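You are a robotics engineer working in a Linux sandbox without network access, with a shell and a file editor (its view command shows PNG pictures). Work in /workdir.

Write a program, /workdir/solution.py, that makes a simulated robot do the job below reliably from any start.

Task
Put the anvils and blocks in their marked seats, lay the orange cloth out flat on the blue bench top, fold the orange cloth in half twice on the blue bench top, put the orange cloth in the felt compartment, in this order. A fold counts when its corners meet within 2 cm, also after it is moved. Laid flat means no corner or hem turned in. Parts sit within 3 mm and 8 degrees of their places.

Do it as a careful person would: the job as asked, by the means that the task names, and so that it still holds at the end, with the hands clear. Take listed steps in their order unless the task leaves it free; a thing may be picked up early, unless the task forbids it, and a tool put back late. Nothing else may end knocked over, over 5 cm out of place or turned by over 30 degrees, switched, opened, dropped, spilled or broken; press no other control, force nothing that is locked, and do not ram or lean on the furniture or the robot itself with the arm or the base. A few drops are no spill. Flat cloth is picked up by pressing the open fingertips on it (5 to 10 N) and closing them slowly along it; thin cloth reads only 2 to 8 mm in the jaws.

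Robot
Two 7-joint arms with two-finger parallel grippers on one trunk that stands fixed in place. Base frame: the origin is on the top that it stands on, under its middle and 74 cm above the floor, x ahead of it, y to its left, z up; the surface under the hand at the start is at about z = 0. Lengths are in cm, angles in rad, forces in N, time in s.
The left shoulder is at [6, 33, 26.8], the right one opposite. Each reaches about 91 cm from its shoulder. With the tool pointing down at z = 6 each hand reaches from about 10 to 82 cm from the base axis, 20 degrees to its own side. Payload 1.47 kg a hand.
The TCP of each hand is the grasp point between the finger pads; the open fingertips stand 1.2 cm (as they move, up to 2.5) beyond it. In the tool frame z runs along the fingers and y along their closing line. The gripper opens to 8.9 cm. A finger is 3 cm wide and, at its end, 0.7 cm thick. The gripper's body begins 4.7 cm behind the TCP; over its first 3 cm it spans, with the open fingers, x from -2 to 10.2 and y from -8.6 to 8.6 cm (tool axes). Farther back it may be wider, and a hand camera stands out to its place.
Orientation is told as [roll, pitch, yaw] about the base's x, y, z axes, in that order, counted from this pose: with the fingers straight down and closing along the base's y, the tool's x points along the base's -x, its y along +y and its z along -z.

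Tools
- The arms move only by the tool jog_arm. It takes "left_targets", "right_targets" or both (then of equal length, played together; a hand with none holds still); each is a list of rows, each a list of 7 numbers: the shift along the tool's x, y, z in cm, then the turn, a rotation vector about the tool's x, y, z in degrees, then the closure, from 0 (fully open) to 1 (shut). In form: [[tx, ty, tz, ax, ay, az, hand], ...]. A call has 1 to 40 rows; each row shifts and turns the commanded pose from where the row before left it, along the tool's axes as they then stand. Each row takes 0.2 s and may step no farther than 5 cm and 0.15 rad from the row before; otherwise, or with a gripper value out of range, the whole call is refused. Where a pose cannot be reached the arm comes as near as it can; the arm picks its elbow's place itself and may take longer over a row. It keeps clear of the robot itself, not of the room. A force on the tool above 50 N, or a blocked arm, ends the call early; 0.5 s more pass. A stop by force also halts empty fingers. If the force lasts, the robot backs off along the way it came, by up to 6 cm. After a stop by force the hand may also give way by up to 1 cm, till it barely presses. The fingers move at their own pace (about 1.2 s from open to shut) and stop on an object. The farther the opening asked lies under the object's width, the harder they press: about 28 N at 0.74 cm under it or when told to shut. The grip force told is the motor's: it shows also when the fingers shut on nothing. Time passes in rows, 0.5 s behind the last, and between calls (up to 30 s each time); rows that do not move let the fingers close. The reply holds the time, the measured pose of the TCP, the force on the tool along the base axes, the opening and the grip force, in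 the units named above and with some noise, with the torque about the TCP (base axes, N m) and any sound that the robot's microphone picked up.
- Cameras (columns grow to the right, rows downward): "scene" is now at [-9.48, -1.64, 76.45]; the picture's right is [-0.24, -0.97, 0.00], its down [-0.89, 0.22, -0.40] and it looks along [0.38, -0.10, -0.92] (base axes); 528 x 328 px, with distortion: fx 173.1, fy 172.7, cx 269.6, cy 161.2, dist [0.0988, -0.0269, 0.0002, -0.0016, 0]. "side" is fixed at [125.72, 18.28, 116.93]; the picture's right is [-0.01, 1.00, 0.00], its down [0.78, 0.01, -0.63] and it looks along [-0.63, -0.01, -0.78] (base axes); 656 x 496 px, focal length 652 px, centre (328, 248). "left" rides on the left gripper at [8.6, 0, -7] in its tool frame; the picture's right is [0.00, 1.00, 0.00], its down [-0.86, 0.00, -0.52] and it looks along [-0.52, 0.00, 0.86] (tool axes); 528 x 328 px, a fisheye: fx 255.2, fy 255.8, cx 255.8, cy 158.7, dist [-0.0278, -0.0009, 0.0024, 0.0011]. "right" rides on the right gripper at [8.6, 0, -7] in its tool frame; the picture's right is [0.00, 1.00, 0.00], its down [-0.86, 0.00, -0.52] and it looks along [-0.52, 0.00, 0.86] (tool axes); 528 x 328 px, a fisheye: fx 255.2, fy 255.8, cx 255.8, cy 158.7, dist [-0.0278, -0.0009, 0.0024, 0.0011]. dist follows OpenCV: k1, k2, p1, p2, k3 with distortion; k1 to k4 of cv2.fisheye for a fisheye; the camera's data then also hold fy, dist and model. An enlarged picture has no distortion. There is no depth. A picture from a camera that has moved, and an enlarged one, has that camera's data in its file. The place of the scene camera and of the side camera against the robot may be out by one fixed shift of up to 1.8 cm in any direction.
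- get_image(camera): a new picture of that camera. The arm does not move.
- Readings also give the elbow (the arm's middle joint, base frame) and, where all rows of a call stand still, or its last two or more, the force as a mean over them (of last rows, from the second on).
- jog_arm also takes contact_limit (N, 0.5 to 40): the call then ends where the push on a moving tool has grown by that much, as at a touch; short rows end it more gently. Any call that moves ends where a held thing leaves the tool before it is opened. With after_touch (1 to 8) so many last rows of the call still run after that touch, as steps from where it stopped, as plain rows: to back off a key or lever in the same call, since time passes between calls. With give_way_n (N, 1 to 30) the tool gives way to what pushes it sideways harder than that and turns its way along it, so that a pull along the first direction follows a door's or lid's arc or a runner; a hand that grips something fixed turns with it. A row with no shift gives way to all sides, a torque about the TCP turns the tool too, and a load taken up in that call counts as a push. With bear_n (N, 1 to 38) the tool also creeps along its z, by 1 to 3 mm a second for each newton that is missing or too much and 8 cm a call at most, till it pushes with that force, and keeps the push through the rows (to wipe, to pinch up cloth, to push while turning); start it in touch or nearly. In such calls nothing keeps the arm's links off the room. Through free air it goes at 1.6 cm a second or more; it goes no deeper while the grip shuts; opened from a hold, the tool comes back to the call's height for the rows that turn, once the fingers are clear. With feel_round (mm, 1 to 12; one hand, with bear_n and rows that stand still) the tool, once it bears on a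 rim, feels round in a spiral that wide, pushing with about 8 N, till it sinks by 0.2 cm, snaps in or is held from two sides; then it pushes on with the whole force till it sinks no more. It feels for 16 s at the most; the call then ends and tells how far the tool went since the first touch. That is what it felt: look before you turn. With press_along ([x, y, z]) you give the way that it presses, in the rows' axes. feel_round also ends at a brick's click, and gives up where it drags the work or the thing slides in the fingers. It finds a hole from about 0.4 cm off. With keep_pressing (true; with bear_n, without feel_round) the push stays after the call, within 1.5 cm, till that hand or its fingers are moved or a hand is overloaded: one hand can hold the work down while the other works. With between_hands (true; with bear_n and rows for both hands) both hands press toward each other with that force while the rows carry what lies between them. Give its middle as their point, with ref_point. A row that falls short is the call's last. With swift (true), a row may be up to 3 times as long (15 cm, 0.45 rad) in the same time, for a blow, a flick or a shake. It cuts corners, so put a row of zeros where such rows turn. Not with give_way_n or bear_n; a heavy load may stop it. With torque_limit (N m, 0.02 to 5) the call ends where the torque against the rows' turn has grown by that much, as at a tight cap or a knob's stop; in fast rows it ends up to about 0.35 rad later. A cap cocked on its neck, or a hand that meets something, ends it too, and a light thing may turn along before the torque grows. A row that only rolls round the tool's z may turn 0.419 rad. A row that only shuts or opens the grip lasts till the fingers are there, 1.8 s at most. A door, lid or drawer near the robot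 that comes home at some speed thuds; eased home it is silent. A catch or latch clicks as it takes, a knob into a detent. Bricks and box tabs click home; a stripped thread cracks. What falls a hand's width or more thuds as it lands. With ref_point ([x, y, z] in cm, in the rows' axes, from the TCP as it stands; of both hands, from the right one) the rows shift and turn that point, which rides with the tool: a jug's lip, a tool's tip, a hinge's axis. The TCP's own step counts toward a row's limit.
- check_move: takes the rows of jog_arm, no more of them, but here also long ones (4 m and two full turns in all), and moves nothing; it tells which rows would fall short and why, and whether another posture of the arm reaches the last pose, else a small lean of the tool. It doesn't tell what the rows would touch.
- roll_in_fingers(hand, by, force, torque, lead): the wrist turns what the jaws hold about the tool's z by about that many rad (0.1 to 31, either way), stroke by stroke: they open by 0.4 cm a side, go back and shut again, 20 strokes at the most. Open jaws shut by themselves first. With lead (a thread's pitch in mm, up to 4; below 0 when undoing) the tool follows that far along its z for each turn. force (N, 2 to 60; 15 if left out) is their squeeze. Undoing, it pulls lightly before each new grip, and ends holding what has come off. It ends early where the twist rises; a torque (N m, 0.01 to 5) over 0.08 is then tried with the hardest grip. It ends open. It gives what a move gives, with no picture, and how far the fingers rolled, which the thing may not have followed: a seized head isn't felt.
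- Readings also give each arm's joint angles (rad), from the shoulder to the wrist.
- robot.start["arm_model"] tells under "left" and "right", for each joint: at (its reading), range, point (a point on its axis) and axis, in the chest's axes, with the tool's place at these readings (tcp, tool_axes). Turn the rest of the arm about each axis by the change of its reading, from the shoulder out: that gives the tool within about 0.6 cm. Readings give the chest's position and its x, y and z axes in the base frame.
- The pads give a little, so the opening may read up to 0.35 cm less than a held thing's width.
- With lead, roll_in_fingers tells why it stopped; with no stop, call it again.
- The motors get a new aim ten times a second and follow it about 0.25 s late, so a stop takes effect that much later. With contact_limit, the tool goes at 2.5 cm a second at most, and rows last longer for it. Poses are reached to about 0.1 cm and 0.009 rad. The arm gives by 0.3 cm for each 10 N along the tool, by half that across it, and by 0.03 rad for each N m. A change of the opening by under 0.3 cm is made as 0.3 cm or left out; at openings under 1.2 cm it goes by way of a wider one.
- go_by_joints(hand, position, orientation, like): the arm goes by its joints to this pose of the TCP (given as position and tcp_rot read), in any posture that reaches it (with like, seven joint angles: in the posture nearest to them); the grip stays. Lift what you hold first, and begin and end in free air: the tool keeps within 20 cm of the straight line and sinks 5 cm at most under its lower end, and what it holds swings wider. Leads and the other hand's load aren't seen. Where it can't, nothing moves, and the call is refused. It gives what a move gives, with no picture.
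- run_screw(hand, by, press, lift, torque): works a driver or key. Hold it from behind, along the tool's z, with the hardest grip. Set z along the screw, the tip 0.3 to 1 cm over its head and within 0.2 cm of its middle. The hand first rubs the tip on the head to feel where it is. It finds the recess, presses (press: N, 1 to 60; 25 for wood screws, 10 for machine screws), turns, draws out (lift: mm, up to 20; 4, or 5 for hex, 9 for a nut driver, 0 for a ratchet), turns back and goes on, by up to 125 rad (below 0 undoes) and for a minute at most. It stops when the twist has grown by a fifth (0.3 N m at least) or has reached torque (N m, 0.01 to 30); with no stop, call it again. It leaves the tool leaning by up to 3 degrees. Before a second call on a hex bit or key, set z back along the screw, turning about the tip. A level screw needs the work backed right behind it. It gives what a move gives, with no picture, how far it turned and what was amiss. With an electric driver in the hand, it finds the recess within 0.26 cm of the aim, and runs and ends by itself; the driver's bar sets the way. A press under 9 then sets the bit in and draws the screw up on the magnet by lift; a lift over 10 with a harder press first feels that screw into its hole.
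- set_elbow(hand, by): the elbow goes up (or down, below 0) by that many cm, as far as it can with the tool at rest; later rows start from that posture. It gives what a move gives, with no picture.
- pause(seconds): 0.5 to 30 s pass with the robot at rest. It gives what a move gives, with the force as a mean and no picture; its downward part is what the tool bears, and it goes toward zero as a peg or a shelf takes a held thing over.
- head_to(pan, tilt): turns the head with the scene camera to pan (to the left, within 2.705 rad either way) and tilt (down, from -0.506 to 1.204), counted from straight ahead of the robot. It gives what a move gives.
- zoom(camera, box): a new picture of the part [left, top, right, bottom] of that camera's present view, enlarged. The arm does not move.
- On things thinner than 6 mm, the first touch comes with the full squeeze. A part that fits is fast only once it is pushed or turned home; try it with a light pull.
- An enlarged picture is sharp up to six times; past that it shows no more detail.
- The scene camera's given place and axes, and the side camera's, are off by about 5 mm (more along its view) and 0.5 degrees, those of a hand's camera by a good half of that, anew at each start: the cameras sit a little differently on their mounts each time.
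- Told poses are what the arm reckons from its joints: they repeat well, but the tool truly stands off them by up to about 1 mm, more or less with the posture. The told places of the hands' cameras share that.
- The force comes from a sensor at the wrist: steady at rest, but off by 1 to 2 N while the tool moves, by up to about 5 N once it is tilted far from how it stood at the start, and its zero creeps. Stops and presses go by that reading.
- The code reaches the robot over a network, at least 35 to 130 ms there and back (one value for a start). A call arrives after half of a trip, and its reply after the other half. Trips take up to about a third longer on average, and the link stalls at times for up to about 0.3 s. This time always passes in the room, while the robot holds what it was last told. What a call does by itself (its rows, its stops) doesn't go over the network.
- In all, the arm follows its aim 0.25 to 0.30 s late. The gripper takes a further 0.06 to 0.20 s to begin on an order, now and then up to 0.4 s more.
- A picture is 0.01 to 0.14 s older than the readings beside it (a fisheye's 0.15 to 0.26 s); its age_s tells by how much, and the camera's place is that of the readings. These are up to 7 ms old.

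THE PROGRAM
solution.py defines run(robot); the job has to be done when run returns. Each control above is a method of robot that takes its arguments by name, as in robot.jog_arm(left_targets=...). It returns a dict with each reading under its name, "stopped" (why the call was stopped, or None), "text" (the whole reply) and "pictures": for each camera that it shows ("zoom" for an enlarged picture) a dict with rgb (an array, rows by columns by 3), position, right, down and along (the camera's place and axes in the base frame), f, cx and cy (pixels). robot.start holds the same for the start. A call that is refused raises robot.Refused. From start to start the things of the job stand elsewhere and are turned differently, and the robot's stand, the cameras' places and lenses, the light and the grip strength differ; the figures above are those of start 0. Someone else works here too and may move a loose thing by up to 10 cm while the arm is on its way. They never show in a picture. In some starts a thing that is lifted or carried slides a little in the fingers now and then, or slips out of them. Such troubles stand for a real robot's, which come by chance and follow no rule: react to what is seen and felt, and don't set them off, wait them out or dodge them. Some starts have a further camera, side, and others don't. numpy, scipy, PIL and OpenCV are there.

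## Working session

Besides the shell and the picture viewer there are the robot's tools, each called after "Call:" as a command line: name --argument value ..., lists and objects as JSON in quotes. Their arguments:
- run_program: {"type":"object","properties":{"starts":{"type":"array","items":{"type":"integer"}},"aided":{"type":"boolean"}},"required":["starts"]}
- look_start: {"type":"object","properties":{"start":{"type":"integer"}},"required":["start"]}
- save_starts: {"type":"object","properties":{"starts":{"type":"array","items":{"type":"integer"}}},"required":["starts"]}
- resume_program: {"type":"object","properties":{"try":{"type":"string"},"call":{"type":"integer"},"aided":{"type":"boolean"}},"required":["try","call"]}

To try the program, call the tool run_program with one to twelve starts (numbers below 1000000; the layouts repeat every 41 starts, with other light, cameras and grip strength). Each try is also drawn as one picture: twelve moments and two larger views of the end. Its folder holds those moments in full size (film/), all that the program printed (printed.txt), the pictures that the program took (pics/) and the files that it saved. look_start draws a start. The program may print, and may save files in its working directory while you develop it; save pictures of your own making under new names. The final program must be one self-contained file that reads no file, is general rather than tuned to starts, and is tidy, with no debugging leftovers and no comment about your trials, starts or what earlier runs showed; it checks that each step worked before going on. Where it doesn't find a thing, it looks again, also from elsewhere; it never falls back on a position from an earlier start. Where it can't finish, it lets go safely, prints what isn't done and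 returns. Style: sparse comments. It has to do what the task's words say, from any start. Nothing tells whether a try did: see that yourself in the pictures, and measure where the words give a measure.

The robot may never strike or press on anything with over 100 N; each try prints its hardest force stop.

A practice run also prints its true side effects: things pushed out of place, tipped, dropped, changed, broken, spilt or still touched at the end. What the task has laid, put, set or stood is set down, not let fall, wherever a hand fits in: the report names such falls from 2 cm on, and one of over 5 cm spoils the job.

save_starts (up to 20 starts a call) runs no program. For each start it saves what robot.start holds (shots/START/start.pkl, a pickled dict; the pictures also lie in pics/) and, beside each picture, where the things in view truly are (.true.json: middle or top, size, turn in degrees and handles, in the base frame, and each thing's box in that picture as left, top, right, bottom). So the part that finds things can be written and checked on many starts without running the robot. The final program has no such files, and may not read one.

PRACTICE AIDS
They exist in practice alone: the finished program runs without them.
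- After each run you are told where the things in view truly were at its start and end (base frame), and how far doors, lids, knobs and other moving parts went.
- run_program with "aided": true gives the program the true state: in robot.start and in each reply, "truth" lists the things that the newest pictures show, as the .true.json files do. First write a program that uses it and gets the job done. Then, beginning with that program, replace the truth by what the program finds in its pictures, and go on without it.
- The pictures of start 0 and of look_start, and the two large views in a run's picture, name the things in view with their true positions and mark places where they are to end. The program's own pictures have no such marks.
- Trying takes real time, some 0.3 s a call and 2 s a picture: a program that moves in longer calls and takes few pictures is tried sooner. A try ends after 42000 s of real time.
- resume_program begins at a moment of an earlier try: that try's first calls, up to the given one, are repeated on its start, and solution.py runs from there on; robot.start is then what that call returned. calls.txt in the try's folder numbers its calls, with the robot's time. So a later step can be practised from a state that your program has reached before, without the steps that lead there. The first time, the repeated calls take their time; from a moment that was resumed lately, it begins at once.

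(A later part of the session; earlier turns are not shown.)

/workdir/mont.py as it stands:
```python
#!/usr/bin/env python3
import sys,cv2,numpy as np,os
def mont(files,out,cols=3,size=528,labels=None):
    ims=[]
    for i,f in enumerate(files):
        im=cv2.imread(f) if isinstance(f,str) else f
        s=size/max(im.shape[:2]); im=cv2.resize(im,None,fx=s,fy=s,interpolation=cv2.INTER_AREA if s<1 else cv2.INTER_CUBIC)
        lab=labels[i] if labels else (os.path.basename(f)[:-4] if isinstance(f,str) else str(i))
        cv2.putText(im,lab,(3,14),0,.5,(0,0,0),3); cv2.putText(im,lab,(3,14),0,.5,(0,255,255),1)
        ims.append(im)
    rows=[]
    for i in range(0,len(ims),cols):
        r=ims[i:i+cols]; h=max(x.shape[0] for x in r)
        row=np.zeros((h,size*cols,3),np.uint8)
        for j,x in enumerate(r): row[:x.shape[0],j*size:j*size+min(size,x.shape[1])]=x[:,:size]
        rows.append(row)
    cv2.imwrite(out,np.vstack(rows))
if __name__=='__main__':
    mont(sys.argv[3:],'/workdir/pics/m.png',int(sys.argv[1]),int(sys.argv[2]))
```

```bash
cd /workdir; cat src/cloth.py
```

```text
CLOTH_SIDE = 30.7
LAYER = 0.115
GAPE = 4.0
FINGER_IN = 1.7
V = dict(inset=1.5, smooth=True, two=True, spine=-0.6, truth=False)


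def ease(s):
    s = np.clip(s, 0, 1)
    return s * s * (3 - 2 * s)


def cloth_mask(view, site):
    """The cloth's pixels; against the wood of the case only its strong colour tells it apart."""
    hue, saturation, _ = colours(view.rgb)
    ground = view.on_level(pixel_grid(view.size)[::2, ::2], 0)
    wood = hidden(CASE.placed(site.case), view.pose.p, ground, 0.6).repeat(2, 0).repeat(2, 1)
    near = (site.bench.depth(ground) > -60).repeat(2, 0).repeat(2, 1)
    strong = ndimage.binary_opening((saturation > 0.7) & (hue < 38), iterations=5)
    return ndimage.binary_opening(is_orange(view.rgb) & near & (strong | ~wood), iterations=2)


class Outline:
    """The cloth's outline on the bench, anticlockwise in even steps."""

    STEP = 0.25

    def __init__(self, view, pixels, z):
        points = view.on_level(pixels, z) * [1, 1, 0]
        if cv2.contourArea(np.float32(points[:, :2]), True) < 0:
            points = points[::-1]
        points = ndimage.gaussian_filter1d(points, 1.5, 0, mode="wrap")
        way = np.cumsum(norm(points - np.roll(points, 1, 0)))
        steps = np.arange(0, way[-1], self.STEP)
        self.points = np.array([np.interp(steps, way, c, period=way[-1]) for c in points.T]).T
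        self.view, self.z = view, z
        self.area, self.middle = area(self.points), (self.points.min(0) + self.points.max(0)) / 2
        ahead, behind = np.roll(self.points, -8, 0) - self.points, self.points - np.roll(self.points, 8, 0)
        bend = wrap(heading(ahead.T) - heading(behind.T))
        self.marks = np.flatnonzero((bend == ndimage.maximum_filter1d(bend, 21, mode="wrap")) & (bend > 0.3))

    def at(self, marks):
        return self.points[np.asarray(marks) % len(self.points)]

    def depth(self, point):
        return cv2.pointPolygonTest(np.float32(self.points[:, :2]), (float(point[0]), float(point[1])), True)

    def edges(self, mark, near=3, far=20):
        """The directions in which the outline leaves a corner, ahead and behind."""
        return unit(self.at([mark + far, mark - far]) - self.at([mark + near, mark - near]))

    def angle(self, mark, near=3, far=20):
        ahead, behind = self.edges(mark, near, far)
        return (heading(behind) - heading(ahead)) % (2 * np.pi)

    def shading(self, mark):
        """How unevenly the cloth is lit just inside a corner."""
        patch = self.at(mark) + (pixel_grid([30, 30]) * 0.1 + 0.6) @ self.edges(mark, 1, 14) + UP * self.z
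        tone = np.log(blur(sample(self.view.rgb, self.view.project(patch)).mean(-1), 1.5) + 5)
        return np.hypot(*np.gradient(tone, 0.1)).mean()

    def neatness(self, mark):
        """From 0 to 1: how much a corner looks like one of the cloth's own, lying flat."""
        faults = [(self.angle(mark) - np.pi / 2) / 0.45, (self.angle(mark, 0, 5) - 1.65) / 0.35, self.shading(mark) / 0.12]
        return 1 / (1 + np.sum(np.square(faults)))

    def waviness(self, first, last):
        edge = self.at(first + np.arange((last - first) % len(self.points) + 1))
        return np.abs(np.cross(edge - edge[0], unit(edge[-1] - edge[0]))[:, 2]).max()

    def quadrangle(self):
        """The four corners that span the most of the outline, and how far the outline strays from their sides."""
        if len(self.marks) < 4:
            return self.at([0] * 4), np.inf
        marks = max(combinations(self.marks, 4), key=lambda four: area(self.at(four)))
        return self.at(marks), max(self.waviness(marks[i - 1], marks[i]) for i in range(4))

    def sides(self):
        corners = self.quadrangle()[0]
        return norm(np.roll(corners, -1, 0) - corners)

    def rim(self, start, way):
        """Where a straight way from inside the cloth leaves it."""
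        ahead = self.points[(self.points - start) @ way > 0]
        return start + way * ((ahead[norm(np.cross(ahead - start, way)).argmin()] - start) @ way)


def tool_at(shoulder, tips, yaw, width=0.0, lean=np.zeros(3)):
    """The tool's pose for a place of its fingertips; beyond the arm's reach it leans outward."""
    out = at_height(tips - shoulder, 0)
    excess = norm(out - 27 * lean) - upright_reach(tips[2])
    return tips_at(tips, tool_axes(yaw, lean + unit(out) * np.clip(excess / 25, 0, 0.6)), width)


def upright_reach(height):
    return np.sqrt(62.5 ** 2 - height ** 2) + 7.4


def hands_apart(tools, shoulders):
    balls, radii = np.array([[0, 0, -11], [0, 0, -22], [8, 0, -10]]), np.array([5.5, 5.0, 2.9])
    gaps = norm(tools["left"](balls)[:, None] - tools["right"](balls)) - radii - radii[:, None]
    forearms = [norm((np.linspace(tools[h].p, shoulders[h], 30) - tools[OTHER[h]].p)[:, :2]).min() for h in HANDS]
    return gaps.min() > 0.8 and min(forearms) > 11


class Hold:
    """One pinch, or two side by side, that move as one.

    A station tells where they are: the fingertips' middle, the heading in which they draw the cloth,
    how much each hand is still turned to its own bit of hem, and how far the fingers trail.
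    """

    def __init__(self, rig, mouths, outward, cameras):
        self.rig, self.hands, self.outward = rig, list(mouths), outward
        middle, forward = np.mean(list(mouths.values()), 0), unit(sum(outward.values()))
        line = unit(mouths["left"] - mouths["right"]) if len(mouths) == 2 else np.cross(UP, forward)
        self.side = np.sign(np.cross(forward, line)[2])
        angle = heading(line) - self.side * np.pi / 2
        self.span = 2 * norm(mouths["left"] - middle)
        self.yaws = {h: -cameras[h] * self.side * np.pi / 2 for h in mouths}
        self.skews = {h: wrap(heading(outward[h]) - angle) for h in mouths}
        self.station = np.array([*middle, angle, 1, 0])

    def tools(self, station, width=0.0):
        middle, (angle, skew, lean) = station[:3], station[3:]
        return {h: tool_at(self.rig.shoulder[h], middle + level(angle + self.side * np.pi / 2) * SIDE[h] * self.span / 2,
                           angle + self.yaws[h] + skew * self.skews[h], width, -lean * level(angle)) for h in self.hands}

    def plan(self, end, forward, drop, travel, landing):
        """Stations that hang the cloth up, drop long, and then draw it out over travel to the end."""
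        angle = self.station[3] + wrap(heading(forward) - self.station[3])
        top = np.array([*(end - forward * travel + UP * (drop + 4.5)), angle, 0, 0])
        change = top - self.station
        n = int(max(norm(change[:2]) / 2.4, change[2] / 2.1, abs(change[3]) / 0.075, 7)) + 1
        self.rise = [self.station + change * ease([(s - 0.15) / 0.85] * 2 + [0.1 + 1.25 * s] + [s] * 3) for s in np.arange(1, n + 1) / n]
        n = int(travel / 2.6) + 4
        steep = max(min(drop - 3 - landing, travel - 7), 0)
        self.descent = [np.array([*(end - forward * left + UP * np.interp(left, [0, 1.08 * steep, travel], [landing, landing + steep, drop + 4.5])), angle, 0, 0])
                        for left in travel * (1 - ease(np.arange(1, n + 1) / n))]
        return self

    def feasible(self, obstacles):
        rig, path = self.rig, [self.tools(s) for s in [self.station] + (self.rise + self.descent)[::-2][::-1]]
        for h, tool in path[0].items():
            twists = np.unwrap([rig.wrist_turn(h, tools[h]) for tools in path])
            skin = np.vstack([tool(gripper_points(GAPE)) + self.outward[h] * by for by in (0, GAPE / 2)])
            if np.abs(twists).max() > 2.8 or tool.R[2, 2] > -0.9999 or gap(obstacles, skin + UP * 0.7) < 0.5:
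                return False
        return len(self.hands) == 1 or all(hands_apart(tools, rig.shoulder) for tools in path)


class Folding:
    """Spreads the cloth, folds it twice and lays it on the felt."""

    def __init__(self, site):
        self.site, self.rig = site, site.rig
        self.along, self.across = site.case.R[:, 0], site.case.R[:, 1]
        self.obstacles = CASE.placed(site.case) + ROBOT_FEET
        near = np.clip(site.case.inv()(self.rig.shoulder["right"])[0] + 52, 17, 25)
        self.middle = site.case([near + CLOTH_SIDE / 2, 3, 0])
        self.last_seen, self.trail = self.place(8, -7), None

    def place(self, along, across):
        return self.middle + along * self.along + across * self.across

    def way(self, degrees):
        return level(heading(self.along) + np.radians(degrees))

    def look_from_above(self, middle, radius):
        rig, height = self.rig, min(1.6 * radius + 6, 45)
        out = at_height(middle + (0.3 * height - 6.5) * self.across - rig.shoulder["left"], 0)
        over = at_height(rig.shoulder["left"] + unit(out) * np.clip(norm(out), 22, upright_reach(height)), height)
        aside = tool_at(rig.shoulder["right"], at_height(self.site.case([-8 if norm(middle - self.site.case.p) < 16 else 4, -19, 0]), 19),
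                        heading(self.way(225)))
        goals = {"left": Pose(over, tool_axes(heading(-self.across))), "right": aside}
        if not rig.move({h: rig.route(h, goal, 10) for h, goal in goals.items()}, FULL_OPEN, step=4.8, swing=0.14, rest=2):
            for hand in HANDS[::-1]:
                rig.travel(hand, goals[hand])
        return rig.close_up("left", at_height(middle, 0), radius)

    def look(self, radius=25, z=0.2):
        """The cloth's whole outline, looked for first where it was left."""
        spots = [self.last_seen, self.place(12, -8), self.site.case(FELT), self.place(5, 18), self.place(28, 5)]
        for _ in range(8):
            if not spots:
                break
            view = self.look_from_above(spots.pop(0), radius)
            found = blobs(cloth_mask(view, self.site))
            outline = found and Outline(view, found[0], z)
            if outline and outline.area > 40:
                debug("look", dict(keep=1, view=view, outline=outline.points, case=self.site.case, z=z), outline.area, outline.sides(), outline.quadrangle()[1], cloth_truth(self))
                self.last_seen = outline.middle
                if in_sight(view, outline.points + UP * z, 4).mean() > 0.995:
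                    return outline
                spots.insert(0, outline.middle)
            radius = 29
        raise Trouble("the cloth was not found")

    def first_feasible(self, holds):
        return next((hold for hold in holds if hold.feasible(self.obstacles)), None)

    def pinch(self, hold, sweep):
        """Press the open fingertips on the cloth and close them; with sweep the outer finger alone moves."""
        rig, tools = self.rig, hold.tools(hold.station, GAPE)
        idle = {h: rig.force(h)[2] for h in tools}
        routes = {}
        for h, tool in tools.items():
            tool = tool.shifted(hold.outward[h] * sweep * GAPE / 2)
            routes[h] = rig.route(h, tool.shifted(UP * 3), 11) + [tool.shifted(UP * z) for z in (1.6, 0.8, 0.3, 0)]
        if not rig.move(routes, GAPE, step=4.8, swing=0.14, rest=2):
            raise Trouble("the fingers did not get down to the cloth")
        debug("pressed", {h: rig.force(h) for h in tools}, idle)
        widths = [*np.linspace(GAPE, 0, 9), 0, 0, 0]
        shifts = {h: [UP * (tip_reach(w) - tip_reach(GAPE) - 0.03 * (9 + idle[h] - rig.force(h)[2]))
                      - hold.outward[h] * sweep * (GAPE - w) / 2 for w in widths] for h in tools}
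        rig.stroke({h: way + [way[-1] + UP * z for z in (0.5, 1.3)] for h, way in shifts.items()}, widths + [0, 0])
        debug("pinched", {h: rig.width(h) for h in tools})
        if not self.holding(hold):
            raise Trouble("the fingers did not catch the cloth")

    def holding(self, hold):
        return min(self.rig.width(h) for h in hold.hands) > 0.6 * LAYER

    def follow(self, hold, stations, **options):
        path = [hold.tools(s) for s in stations]
        arrived = self.rig.move({h: [tools[h] for tools in path] for h in hold.hands}, step=4.9, swing=0.145, **options)
        hold.station = stations[np.argmin([norm(tools["left"].p - self.rig.pose("left").p) for tools in path])]
        return arrived

    def carry(self, hold, stations, **options):
        if not self.follow(hold, stations, **options) or not self.holding(hold):
            self.put_down(hold)
            raise Trouble("the cloth did not stay in the fingers")
        debug("peek", self, hold.station[:3], {h: self.rig.width(h) for h in hold.hands})

    def put_down(self, hold):
        """Lower what is still held onto the free part of the bench."""
        here = hold.station
        if max(self.rig.width(h) for h in hold.hands) > 0.6 * LAYER:
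            share = 1 if len(hold.hands) == 1 else np.clip(here[2] / 15 - 0.3, 0, 1)
            low = np.array([*at_height(here[:3] + share * (self.place(3, 0) - here[:3]), 1.5), *here[3:]])
            self.follow(hold, np.linspace(here, low, int(norm(low - here) / 3) + 3)[1:])

    def let_go(self):
        rig = self.rig
        hands = [h for h in HANDS if rig.opening[h] <= GAPE]
        if hands:
            rig.stroke({h: np.outer([0.4, 0.5, 0.6, 0.7, 0.8, 3], UP) for h in hands}, [GAPE + 0.5] * 6)

    def smooth_down(self, hold):
        """Set the hem down backward so that it lies outward, then wipe the pinched pleat flat with the leading fingers."""
        rig, forward, lean = self.rig, level(hold.descent[-1][3]), 0.12
        idle = {h: rig.force(h)[2] for h in hold.hands}
        end = hold.descent[-1]
        if not V["smooth"]:
            self.carry(hold, hold.descent + [end + np.array([*(-forward * 0.6 - UP * 1.4), 0, 0, 0])])
            rig.stroke({h: np.outer([0.01, 0.02, 0.03, 0.04, 0.05, 0.06, 1, 3], UP) for h in hold.hands}, [7.0] * 8)
            return
        change = np.array([*(-forward * 2.6 - UP * end[2]), 0, 0, lean])
        self.carry(hold, hold.descent + [end + change * [a, a, z, 0, 0, z] for a, z in ((0.3, 0.25), (0.65, 0.55), (0.95, 0.85), (1, 1))], rest=2)
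        debug("landed", {h: rig.force(h) for h in hold.hands}, idle)
        widths, slide = [0, 1, 2, 3] + [GAPE] * 10, [0] * 6 + [0.7, 2, 3.4, 4.5, 5, 5, 5, 5]
        rise = [0, 0, 0.03, 0.07, 0.11, 0.15] + [0.17] * 5 + [0.6, 2, 4]
        rig.stroke({h: np.outer(slide, forward) + np.outer(rise, UP) - UP * 0.03 * (4 + idle[h] - rig.force(h)[2]) for h in hold.hands}, widths)

    def drop_ridge(self, hold):
        """Open so that the pinched ridge falls forward."""
        self.carry(hold, hold.descent)
        forward = level(hold.station[3])
        way = [forward * a + UP * z for a, z in ((0.01, 0), (0.2, 0), (0.8, 0), (1.6, 0), (2.4, 0.1), (3.2, 0.4), (4, 1.4), (4.3, 4))]
        self.rig.stroke(dict.fromkeys(hold.hands, way), [GAPE + 0.5] * len(way))

    def single_holds(self, outline):
        """Pinches for the left hand: at the corners that look best, else anywhere on the cloth."""
        spots = []
        for mark in sorted(outline.marks, key=lambda m: -self.trust(outline, m)):
            inward = unit(outline.edges(mark).sum(0))
            spots.append((outline.at(mark) + inward * (2 + GAPE), -inward))
        inner = [p for p in Plan(outline.middle, 15, 2.5).points.reshape(-1, 3) if outline.depth(p) > 2]
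        for point in sorted(inner, key=outline.depth, reverse=True):
            spots += [(at_height(point, z), way) for z in (0, FELT[2]) for way in (self.along, self.across)]
        for (mouth, outward), camera in product(spots, (1, -1)):
            if outline.depth(mouth) > 1:
                yield Hold(self.rig, {"left": mouth}, {"left": outward}, {"left": camera})

    def draw_out(self, outline):
        """Hang the cloth from one hand and lay it down at full length, so that one of its own corners trails."""
        forward, end = self.way(78), self.place(0, 22)
        hold = self.first_feasible(hold.plan(end, forward, 36, 43, 3) for hold in self.single_holds(outline))
        if not hold:
            raise Trouble("the cloth is out of reach")
        debug("draw out", self.site.case.inv()(hold.station[:3]))
        self.pinch(hold, True)
        self.carry(hold, hold.rise)
        self.smooth_down(hold)
        self.last_seen, self.trail = end - 12 * forward, -forward

    def trust(self, outline, mark):
        """How likely a corner of the outline is one of the cloth's own; the one that hung lowest always is."""
        if V["truth"] and truth("orange cloth"):
            return 0.3 * outline.neatness(mark) + 1.2 * np.exp(-norm((np.array(truth("orange cloth")["own_corners"]) - outline.at(mark))[:, :2]).min() / 3)
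        if self.trail is None:
            return outline.neatness(mark)
        lag = (outline.points @ self.trail).max() - outline.at(mark) @ self.trail
        return outline.neatness(mark) + 0.4 * np.exp(-lag / 5)

    def hem_spot(self, outline, mark, leaving, chord, sense):
        """The pinch next to a corner on the edge that leaves it: the place of its inner finger, and the way out."""
        along = level(heading(chord) + np.clip(wrap(heading(leaving) - heading(chord)), -0.6, 0.6))
        inward = np.cross(UP, along) * sense
        for shift in np.arange(FINGER_IN, 7, 0.5):
            mouth = outline.at(mark) + along * shift + inward * (V["inset"] + GAPE)
            if outline.depth(mouth) > 0.4:
                break
        return mouth, -inward

    def hem_holds(self, outline):
        """Two-handed pinches at the ends of an edge, those first that are most likely a whole hem."""
        trust, edges = {m: self.trust(outline, m) for m in outline.marks}, []
        for a, b in product(outline.marks, repeat=2):
            length = norm(outline.at(b) - outline.at(a))
            if 19 < length < CLOTH_SIDE + 3 and (b - a) % len(outline.points) * outline.STEP < min(1.5 * length, CLOTH_SIDE + 9):
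                merit = trust[a] + trust[b] + max(trust[a], trust[b]) - 0.02 * abs(length - CLOTH_SIDE) - 0.08 * outline.waviness(a, b)
                edges.append((merit, a, b))
        for merit, a, b in sorted(edges, reverse=True):
            chord = outline.at(b) - outline.at(a)
            spots = [self.hem_spot(outline, a, outline.edges(a)[0], chord, 1), self.hem_spot(outline, b, outline.edges(b)[1], -chord, -1)]
            for order, cameras in product((1, -1), ((1, 1), (-1, 1))):
                mouths, outward = (dict(zip(HANDS, pair)) for pair in zip(*spots[::order]))
                hold = Hold(self.rig, mouths, outward, dict(zip(HANDS, cameras)))
                forward = -hold.side * self.across
                end = self.place(max(hold.span + 2 * FINGER_IN - CLOTH_SIDE, 0) / 2, 0) + 14.5 * forward
                drop = np.hypot(CLOTH_SIDE - V["inset"] - GAPE, CLOTH_SIDE - hold.span)
                debug("note", hold, merit, trust[a], trust[b], self.site.case.inv()(outline.at([a, b]))[:, :2].ravel(), hold.span, max(edges)[0])
                yield hold.plan(end, forward, drop, 35, 3)

    def tighten(self, hold):
        """Draw the hands apart until the cloth is taut between them or a whole hem long."""
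        rig, full = self.rig, CLOTH_SIDE - 2 * FINGER_IN
        if hold.span < full - 1:
            hold.span = full
            taut = not self.follow(hold, [hold.station], contact_limit=3.5)
            tips = [rig.pose(h)([0, 0, tip_reach(0)]) for h in HANDS]
            hold.span = norm(tips[0] - tips[1]) - 0.5 * taut
            debug("tightened", taut, hold.span, {h: (rig.force(h), rig.width(h)) for h in HANDS})

    def spread_by(self, hold):
        debug("spread", *hold.note)
        self.pinch(hold, True)
        self.carry(hold, hold.rise)
        self.tighten(hold)
        self.smooth_down(hold)
        self.trail = -level(hold.station[3])
        self.last_seen = hold.station[:3] + 5 * self.trail

    def is_flat(self, outline):
        return outline.quadrangle()[1] < 1.4 and np.abs(outline.sides() - CLOTH_SIDE).max() < 1.4 and outline.area > 0.94 * CLOTH_SIDE ** 2

    def fold_holds(self, outline, spans, cameras):
        """Two-handed pinches at the ends of a line that halves the cloth and is between the two spans long."""
        corners = outline.quadrangle()[0]
        middles = (corners + np.roll(corners, -1, 0)) / 2
        for i in sorted(range(4), key=lambda i: -middles[i] @ self.way(20)):
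            line = unit(middles[i] - middles[i - 2])
            ends = [outline.rim(corners.mean(0), line * SIDE[h]) for h in HANDS]
            span = norm(ends[0] - ends[1])
            if spans[0] < span < spans[1]:
                mouths = {h: np.mean(ends, 0) + line * SIDE[h] * max(span / 2 - FINGER_IN, 6.05) for h in HANDS}
                if spans[1] < 25 and not V["two"]:
                    mouths = {"left": np.mean(ends, 0)}
                for sense in (1, -1):
                    yield Hold(self.rig, mouths, dict.fromkeys(mouths, np.cross(UP, line) * sense), dict(zip(HANDS, cameras)))

    def fold_by(self, hold, length):
        """Lift the cloth by its middle line, so that its halves hang together, and lay them down as one."""
        self.pinch(hold, False)
        self.carry(hold, hold.rise)
        self.drop_ridge(hold)
        self.last_seen, self.trail = hold.station[:3] - level(hold.station[3]) * (CLOTH_SIDE / 4 - GAPE / 2), None
        outline = self.look(length / 2 + 6, 0.4)
        _, long, short, _ = box_round(outline.points)
        debug("FOLDED", long, short, outline.area / long / short, fold_error(length))
        if abs(long - length) > 3 or abs(short - CLOTH_SIDE / 2) > 3:
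            raise Trouble("the fold did not come out even")
        return outline

    def first_fold(self, outline):
        drop = (CLOTH_SIDE - GAPE) / 2
        return self.first_feasible(hold.plan(self.place(-1.5, -4 - 5.5 * hold.side), -hold.side * self.across, drop, drop + 9, 0.8)
                                   for hold in self.fold_holds(outline, (25, 35), (1, 1)))

    def second_fold(self, outline):
        drop = (CLOTH_SIDE - GAPE) / 2
        hold = self.first_feasible(hold.plan(self.place(-12, 4), self.way(137), drop, drop + 7, 1.0)
                                   for hold in self.fold_holds(outline, (12, 19), (1, -1)))
        if not hold:
            raise Trouble("the folded cloth is out of reach")
        return hold

    def stow(self, outline, spine):
        """Take the packet by its closed edge and lay it in the felt."""
        corners = outline.quadrangle()[0]
        outward = max(unit(np.cross(np.roll(corners, -1, 0) - corners, UP)), key=lambda way: way @ spine)
        edge, depth = outline.rim(corners.mean(0), outward), V["spine"] + GAPE
        length = norm(edge - outline.rim(corners.mean(0), -outward))
        felt = self.site.case(FELT)
        hold = self.first_feasible(Hold(self.rig, {"left": edge - outward * depth}, {"left": outward}, {"left": camera})
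                                   .plan(felt + forward * (length / 2 - depth), forward, length - depth, length - depth + 5, 1.2)
                                   for forward, camera in product((-self.along, self.across), (1, -1)))
        if not hold:
            raise Trouble("the folded cloth is out of reach")
        self.pinch(hold, True)
        self.carry(hold, hold.rise)
        self.last_seen = felt
        self.drop_ridge(hold)
        outline = self.look(14, FELT[2] + 0.4)
        middle, long, short, _ = box_round(outline.points)
        debug("STOWED", self.site.case.inv()(middle), long, short, outline.area / long / short, fold_error(15))
        raise Trouble("again")

    def run(self):
        lays = 0
        for _ in range(30):
            outline = self.look()
            try:
                hold = (self.is_flat(outline) or lays >= 4 and outline.area > 780 and outline.quadrangle()[1] < 2) and self.first_fold(outline)
                if hold:
                    lays = 0
                    hold = self.second_fold(self.fold_by(hold, CLOTH_SIDE))
                    outline = self.fold_by(hold, CLOTH_SIDE / 2)
                    return self.stow(outline, level(hold.station[3]))
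                lays += 1
                hold = self.first_feasible(self.hem_holds(outline))
                if hold:
                    self.spread_by(hold)
                else:
                    self.draw_out(outline)
            except Trouble as trouble:
                debug("TROUBLE", str(trouble))
                self.let_go()
                self.trail = None
```

```bash
cd /workdir; cat src/devhooks.py src/run_cloth.py; cat mock.py
```

```text
import pickle, time, traceback
np.set_printoptions(precision=2, suppress=True, linewidth=250)
DEV = dict(t0=time.time(), n=0, rig=None, limit=1500, log=open("log.txt", "w"))
TN = {'flat anvil': 'flat anvil', 'vee anvil': 'vee anvil', 'steel block': 'steel hardness block', 'brass block': 'brass hardness block'}


def plain(x):
    if isinstance(x, View):
        return dict(kind="view", rgb=x.rgb, told=plain(x.told), pose=plain(x.pose), f=x.f, centre=x.centre, lens=x.lens,
                    fingers=[(s.half, plain(s.pose), s.round) for s in x.fingers])
    if isinstance(x, Pose):
        return dict(kind="pose", p=x.p, R=x.R)
    if isinstance(x, dict):
        return {k: plain(v) for k, v in x.items()}
    if isinstance(x, (list, tuple)):
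        return [plain(v) for v in x]
    return x


def truth(name):
    for t in DEV["rig"].state.get("truth") or []:
        if t["name"] == TN.get(name, name):
            return t


def keep(tag, **items):
    DEV["n"] += 1
    rig = DEV["rig"]
    items.update(truth=rig.state.get("truth"), tools={h: rig.pose(h) for h in HANDS})
    pickle.dump(plain(items), open(f"d{DEV['n']:03d}_{tag.replace(' ', '_')}.pkl", "wb"))
    return f"#{DEV['n']}"


def debug(tag, *a):
    if tag == "note":
        a[0].note = a[1:]
        return
    if tag == "found":
        job, views = a
        a = [keep(tag, views=views, parts=job.parts, case=job.site.case)]
        a += [(n[:3], job.site.case.inv()(p.p), round(np.degrees(tilt_of(p.R)))) for n, p in job.parts.items()]
    elif tag == "peek":
        a = [keep(tag, view=peek(a[0], a[1])), *a[2:], cloth_truth(a[0])]
    elif len(a) == 5 and isinstance(a[1], View):
        name, view, before, after, agreement = a
        t = truth(name)
        a = [keep(tag, name=name, view=view, before=before, after=after), name, "shift", after.p - before.p,
             "turn", np.degrees(rotvec(after.R @ before.R.T)), agreement]
        if t and tag != "seat row":
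            a += ["seen-true", after.p - t["centre"], "tilt", np.degrees(tilt_of(after.R)), t["tilt"], "yaw", t["yaw"]]
    elif a and isinstance(a[0], dict) and a[0].pop("keep", 0):
        a = [keep(tag, **a[0]), *a[1:]]
    sim = DEV["rig"].state.get("time", 0) if DEV["rig"] else 0
    text = " ".join(f"{x:.2f}" if isinstance(x, float) else str(x) for x in a).replace("array", "").replace("\n", " | ")
    print(f"[{sim:.0f} {time.time() - DEV['t0']:.0f}] {tag}: {text}", file=DEV["log"], flush=True)
    if time.time() - DEV["t0"] > DEV["limit"]:
        DEV["limit"] = 1e9
        raise OutOfTime()


class OutOfTime(BaseException):
    pass


def start_number(robot):
    return {(36.9, 28.0, 36.0): 0, (38.7, 25.4, 28.2): 1, (41.9, 19.7, 29.9): 2, (44.3, 29.9, 25.5): 3, (35.0, 30.2, 35.0): 4, (42.1, 32.0, 29.1): 5, (32.9, 21.2, 36.1): 6, (42.1, 33.0, 25.8): 7, (38.8, 25.3, 30.4): 8, (47.7, 39.8, 27.7): 9, (37.1, 27.6, 36.2): 10, (39.1, 24.6, 32.8): 11, (39.8, 23.7, 29.6): 12, (37.8, 26.8, 30.9): 13, (50.3, 32.8, 28.1): 14, (44.3, 29.8, 31.8): 15, (39.1, 24.7, 28.7): 16, (37.3, 27.4, 30.6): 17, (37.9, 26.5, 32.2): 18, (42.1, 32.8, 27.7): 19, (51.4, 42.1, 31.3): 20, (43.1, 35.1, 28.6): 21, (42.6, 18.0, 28.6): 22, (39.9, 33.6, 29.7): 23, (41.9, 27.6, 28.2): 24, (39.2, 30.9, 27.6): 25, (36.4, 28.4, 31.4): 26, (41.1, 34.0, 28.0): 27, (49.8, 37.1, 35.6): 28, (50.0, 35.0, 30.5): 29}.get(tuple(round(float(x), 1) for x in robot.start["left_position"]), -1)


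def cloth_truth(job):
    t = truth("orange cloth")
    return t and (np.round(job.site.case.inv()(t["own_corners"]), 1).tolist(), t["top_z"], t.get("lies_open"))


def fold_error(length):
    t = truth("orange cloth")
    if not t:
        return None
    c = np.array(t["own_corners"])
    d = norm(c[:, None] - c)
    return "ERR", round(float(d.max() if length < 20 else min(max(d[0, 1], d[2, 3]), max(d[0, 3], d[1, 2]))), 2)


def peek(job, point):
    rig = job.rig
    camera = "side" if "side" in rig.robot.start["pictures"] else "scene"
    wide = View(rig.robot.start["pictures"][camera])
    point = at_height(point, point[2] * 0.55)
    half = wide.f[0] * 21 / norm(point - wide.pose.p)
    m = np.clip(wide.project(point), half, wide.size - 1 - half)
    reply = rig.note(rig.robot.zoom(camera=camera, box=np.round([*(m - half), *(m + half)]).astype(int).tolist()))
    return View(reply["pictures"]["zoom"])


def run(robot):
    rig = DEV["rig"] = Rig(robot)
    DEV["limit"] = 3900
    n = start_number(robot)
    V["inset"], V["smooth"] = [(1.5, True), (1.5, True), (-0.3, False)][n % 3]
    V["truth"] = n % 2 == 0
    V["two"] = n % 4 != 2
    V["spine"] = [-0.6, 1.0][n // 2 % 2]
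    debug("variant", n, V)
    try:
        site = Site(rig)
        if n < 5:
            try:
                Seating(site).run()
            except Trouble as trouble:
                debug("PARTS FAILED", str(trouble))
        Folding(site).run()
    except (Exception, OutOfTime):
        debug("CRASH", traceback.format_exc()[-700:])
"""dry run of the cloth code: kinematics only, scripted outlines"""
import os,pickle,sys
os.makedirs('/tmp/mock',exist_ok=True); os.chdir('/tmp/mock')
exec(compile(open('/workdir/solution.py').read(),'/workdir/solution.py','exec'))
CASEP=Pose([27.635,-1.495,0],turn(UP*np.pi/4))
SCRIPT=[[(30,-8),(45,-6),(48,8),(34,8)],[(24,-9),(39,10),(33,29),(19,12)],[(17,-5),(47.5,-5),(47.5,25.5),(17,25.5)],[(15.5,-9),(46,-9),(46,6),(15.5,6)],[(24.5,-7),(35,3.3),(24.5,14),(14,3.3)],[(-7.5,-4.5),(7.5,-4.5),(7.5,10.5),(-7.5,10.5)]]
if len(sys.argv)>2: SCRIPT[2]=[(17,-19),(47.5,-19),(47.5,11.5),(17,11.5)]
class Mock:
    class Refused(Exception): pass
    def __init__(s):
        s.start=pickle.load(open('/workdir/shots/%s/start.pkl'%(sys.argv[1] if len(sys.argv)>1 else 0),'rb')); s.s=dict(s.start); s.stage=0; s.closed=False; s.r=Rig(s)
    def jog_arm(s,left_targets=None,right_targets=None,**o):
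        for h,rows in (('left',left_targets),('right',right_targets)):
            if rows is None: continue
            assert 1<=len(rows)<=40
            s.r.state=s.s; P=s.r.pose(h)
            for r in rows:
                assert norm(np.array(r[:3]))<=5 and norm(np.radians(r[3:6]))<=(.15 if norm(np.array(r[:5]))>1e-6 else .419) and 0<=r[6]<=1,r
                P=P@Pose(r[:3],turn(np.radians(r[3:6])))
                w=s.r.wrist_turn(h,P)
            s.s[h+'_position']=P.p.tolist(); s.s[h+'_tcp_rot']=Rotation.from_matrix(P.R@TOOL_DOWN).as_euler('xyz').tolist()
            s.s[h+'_width']=max([.2,.2,.2,.4,.8,.8][min(s.stage,5)],(1-r[6])*8.9); s.s[h+'_joint angles']=[0]*6+[w*SIDE[h]]
            s.low=min(getattr(s,'low',9),min((1-r[6])*8.9 for r in rows)); s.s[h+'_ft_force']=[0,0,max(0,(tip_reach(s.s[h+'_width'])-P.p[2]+.1)/.03)]
            n=len(rows)
        c=min(s.s['left_width'],s.s['right_width'])<1
        if s.closed and not c: s.stage+=1
        if s.stage>5: raise OutOfTime()
        s.closed=c; s.s['time']+=n*.2+.7
        s.s.update(stopped=None,text=''); return dict(s.s)
    def check_move(s,**k): return dict(text='every row is in reach')
    def get_image(s,camera):
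        s.r.state=s.s; P=s.r.pose(camera); p=dict(s.start['pictures'][camera])
        R=P.R@np.array([[0,1,0],[-.856,0,-.517],[-.517,0,.856]]).T
        p.update(position=P(CAMERA_AT),right=R[:,0],down=R[:,1],along=R[:,2]); return dict(pictures={camera:p})
    def zoom(s,camera,box):
        p=s.get_image(camera)['pictures'][camera]; k=528/(box[2]-box[0])*.9
        p.update(model=None,f=p['f']*k,fy=p['f']*k,cx=(p['cx']-(box[0]+box[2])/2)*k+264,cy=(p['cy']-(box[1]+box[3])/2)*k+264,rgb=np.full((528,528,3),(90,120,170),np.uint8))
        q=View(p).project(CASEP([(u,v,0) for u,v in SCRIPT[min(s.stage,5)]]))
        cv2.fillPoly(p['rgb'],[np.clip(q,-5e3,5e3).astype(np.int32)],(220,130,30)); return dict(pictures=dict(zoom=p))
def fake_site(self,rig):
    self.rig=rig; self.case=CASEP; self.views=[]; b=self.bench=Bench.__new__(Bench); b.plan=Plan(CASEP.p,85,.5)
    q=CASEP.inv()(b.plan.points); b.map=clearance((abs(q[...,0]-15.1)<60)&(abs(q[...,1]-9.1)<35.5),.5)
Site.__init__=fake_site
Seating.__init__=lambda *a:None; Seating.run=lambda *a:None
peek=lambda *a:None
run(Mock())
print(*[l[:900 if 'CRASH' in l else 150] for l in open('log.txt') if ' jog:' not in l and 'peek' not in l and 'ed: {' not in l][-45:],sep='')
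```

```bash
cd /workdir; cat seq.py looks.py tops.py helds.py dev.py; ls runs; python - <<'E'
import json
d=json.load(open('/workdir/shots/0/pics/000_scene.true.json')) if False else None
import glob
print(glob.glob('/workdir/shots/0/*'), glob.glob('/workdir/shots/0/pics/*'))
E
```

```text
"""seq.py run : one line per start with the cloth actions and the share lying open after each"""
import sys,glob,re
for f in sorted(glob.glob(f'runs/{int(sys.argv[1]):03d}_start*/log.txt'),key=lambda f:int(re.search(r'start(\d+)',f)[1])):
    o=[]
    for l in open(f):
        t=l.split('] ',1)[1]
        if t.startswith('look'):
            m=re.search(r'#(\d+) (\d+)',t); o.append(f'{int(m[2])//10}')
        elif t.startswith('draw out'): o.append('D')
        elif t.startswith('spread'): o.append('S')
        elif t.startswith('ACT'): o.append(t.split()[1])
        elif t.startswith('TROUBLE'): o.append('!'+''.join(w[0] for w in t.split()[2:]))
        elif t.startswith(('FOLDED','STOWED')): o.append(t[0]+'='+t.split()[-1].strip(')'))
        elif 'out of reach' in t: o.append('short')
        elif t.startswith('CRASH') and 'OutOfTime' not in t: o.append('CRASH')
    print(re.search(r'start(\d+)',f)[1]+':',' '.join(o))
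"""looks.py run size start... : rectified look pictures per start with true corners"""
from dev import *
load_src(globals(),'base','shapes','vision','survey'); exec(DEVSRC)
run,size=int(sys.argv[1]),int(sys.argv[2]); rows=[]
N=1600//size
for a in sys.argv[3:]:
    s,lo=map(int,(a+":0").split(":")[:2])
    row=[]
    for f in sorted(glob.glob(f"runs/{run:03d}_start{s}/d*_look.pkl"))[lo:lo+N]:
        d=unplain(pickle.load(open(f,'rb'))); v=d['view']; case=d['case']
        T=[t for t in d['truth'] or [] if t['name']=='orange cloth']
        o=d['outline']; c=case.inv()((o.max(0)+o.min(0))/2) if o is not None else FELT
        half=21 if o is not None and norm(o.max(0)-o.min(0))>33 else 14
        g=(pixel_grid([size,size])/size*2-1)*half
        P=case(np.dstack([c[0]+g[...,0],c[1]-g[...,1],0*g[...,0]+c[2]]))
        im=np.ascontiguousarray(sample(v.rgb,v.project(P))[...,::-1])
        for t in T:
            for i,q in enumerate(case.inv()(t['own_corners'])):
                x,y=int(((q[0]-c[0])/half+1)*size/2),int(((c[1]-q[1])/half+1)*size/2)
                cv2.circle(im,(x,y),2,(255,255,255),-1); cv2.putText(im,str(i),(x+3,y-3),0,.35,(255,255,255),1)
        cv2.putText(im,f'{s}#{int(f.split("/")[-1][1:4])} {c[0]:.0f},{c[1]:.0f} h{half}',(2,12),0,.4,(0,255,255),1)
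        row.append(im)
    rows.append(row)
n=max(map(len,rows))
cv2.imwrite('pics/m.png',np.vstack([np.hstack(r+[np.zeros((size,size,3),np.uint8)]*(n-len(r))) for r in rows]))
"""tops.py run cols size s:n,n ... : rectified look pictures with true corners"""
from dev import *
load_src(globals(),'base','shapes','vision','survey'); exec(DEVSRC)
run,cols,size=map(int,sys.argv[1:4]); ims=[]
for a in sys.argv[4:]:
    s,ns=a.split(':')
    for n in ns.split(','):
        d=kept(run,s,int(n)); v=d['view']; case=d['case']; o=case.inv()(d['outline']); c=(o.max(0)+o.min(0))/2; half=(o.max(0)-o.min(0)).max()/2+1.5
        g=(pixel_grid([size,size])/size*2-1)*half
        im=np.ascontiguousarray(sample(v.rgb,v.project(case(np.dstack([c[0]+g[...,0],c[1]-g[...,1],0*g[...,0]+d['z']]))))[...,::-1])
        for t in [t for t in d['truth'] or [] if t['name']=='orange cloth']:
            for i,q in enumerate(case.inv()(v.on_level(v.project(t['own_corners']),d['z']))):
                x,y=int(((q[0]-c[0])/half+1)*size/2),int(((c[1]-q[1])/half+1)*size/2)
                cv2.circle(im,(x,y),2,(255,255,255),-1); cv2.putText(im,str(i),(x+3,y-3),0,.35,(255,255,255),1)
        cv2.putText(im,f'{s}#{n} w{2*half:.0f}',(size//3,12),0,.4,(0,255,255),1); ims.append(im)
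ims+=[np.zeros_like(ims[0])]*(-len(ims)%cols)
cv2.imwrite('pics/m.png',np.vstack([np.hstack(ims[i:i+cols]) for i in range(0,len(ims),cols)]))
"""helds.py run cols size s:n,n,n ..."""
from dev import *
import cv2
run,cols,size=map(int,sys.argv[1:4]); ims=[]
for a in sys.argv[4:]:
    s,ns=a.split(':')
    for n in ns.split(','):
        f=glob.glob(f'runs/{run:03d}_start{s}/d{int(n):03d}_*.pkl')
        im=cv2.resize(pickle.load(open(f[0],'rb'))['view']['rgb'][...,::-1],(size,size),interpolation=cv2.INTER_AREA) if f else np.zeros((size,size,3),np.uint8)
        cv2.putText(im,f'{s}#{n}',(2,12),0,.45,(0,255,255),1); ims.append(im)
ims+=[np.zeros_like(ims[0])]*(-len(ims)%cols)
cv2.imwrite('pics/m.png',np.vstack([np.hstack(ims[i:i+cols]) for i in range(0,len(ims),cols)]))
import pickle,glob,sys,time,numpy as np
np.set_printoptions(precision=2,suppress=True,linewidth=200)
from mont import mont
def load_src(g,*names):
    for n in names: exec(compile(open(f'/workdir/src/{n}.py').read(),f'/workdir/src/{n}.py','exec'),g)
def data(s,run='006'):
    d=pickle.load(open(f'/workdir/runs/{run}_start{s}/data.pkl','rb'))
    d['T']={t['name']:t for t in d['truth']}
    return d
S=[0,1,2,3,4,7,9,11,12,13,15,22]
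DEVSRC='''
def mkview(l,mount=Pose()):
    return View(l['pic'],mount,[x.placed(Pose(*l['tool'])) for x in gripper_solids(l.get('width',8.9))])
def draw(view,items,up=1,crop=None):
    im=cv2.resize(view.rgb[...,::-1],None,fx=up,fy=up,interpolation=cv2.INTER_CUBIC)
    for shape,pose in items:
        p=view.project(pose(shape.outline(pose.inv()(view.pose.p))[0])) if hasattr(shape,'outline') else view.project(pose(shape))
        for q in (p+.5)*up-.5:
            if np.all(np.abs(q)<1e4): cv2.circle(im,tuple(np.round(q*8).astype(int).tolist()),6,(0,0,255),-1,cv2.LINE_AA,3)
    if crop is not None:
        c=view.project(crop[0])*up; r=crop[1]*view.f[0]/norm(crop[0]-view.pose.p)*up
        im=cv2.getRectSubPix(im,(int(2*r),int(2*r)),tuple(map(float,c)))
    return im
'''
DEVSRC+='''
def unplain(x):
    if isinstance(x,dict):
        if x.get('kind')=='pose': return Pose(x['p'],x['R'])
        if x.get('kind')=='view':
            v=View.__new__(View); v.rgb=x['rgb']; v.tone=None; v.told=unplain(x['told']); v.pose=unplain(x['pose']); v.f=x['f']; v.centre=x['centre']; v.lens=x['lens']
            v.size=np.array(v.rgb.shape[1::-1]); v.fingers=[Solid(h,unplain(p),r) for h,p,r in x['fingers']]; return v
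        return {k:unplain(v) for k,v in x.items()}
    if isinstance(x,list): return [unplain(v) for v in x]
    return x
def kept(run,s,n):
    f=glob.glob(f'/workdir/runs/{run:03d}_start{s}/d{n:03d}_*.pkl' if isinstance(n,int) else f'/workdir/runs/{run:03d}_start{s}/d*_{n}.pkl')
    return unplain(pickle.load(open(f[0],'rb'))) if isinstance(n,int) else [unplain(pickle.load(open(g,'rb'))) for g in sorted(f)]
'''
002_start1
004_start0
005_start0
005_start3
005_start4
006_start0
006_start1
006_start11
006_start12
006_start13
006_start15
006_start2
006_start22
006_start3
006_start4
006_start7
006_start9
007_start0
007_start1
007_start11
007_start12
007_start13
007_start15
007_start2
007_start22
007_start3
007_start4
007_start7
007_start9
008_start0
008_start1
008_start10
008_start11
008_start2
008_start3
008_start4
008_start5
008_start6
008_start7
008_start8
008_start9
009_start0
009_start1
009_start3
009_start4
009_start5
009_start6
010_start0
010_start10
010_start12
010_start14
010_start16
010_start2
010_start3
010_start4
010_start5
010_start6
010_start7
010_start9
['/workdir/shots/0/start.pkl', '/workdir/shots/0/pics'] ['/workdir/shots/0/pics/000_scene.png', '/workdir/shots/0/pics/000_left.json', '/workdir/shots/0/pics/000_left.png', '/workdir/shots/0/pics/000_side.true.json', '/workdir/shots/0/pics/000_scene.json', '/workdir/shots/0/pics/000_scene.true.json', '/workdir/shots/0/pics/000_right.true.json', '/workdir/shots/0/pics/000_right.png', '/workdir/shots/0/pics/000_left.true.json', '/workdir/shots/0/pics/000_side.json', '/workdir/shots/0/pics/000_right.json', '/workdir/shots/0/pics/000_side.png']
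```

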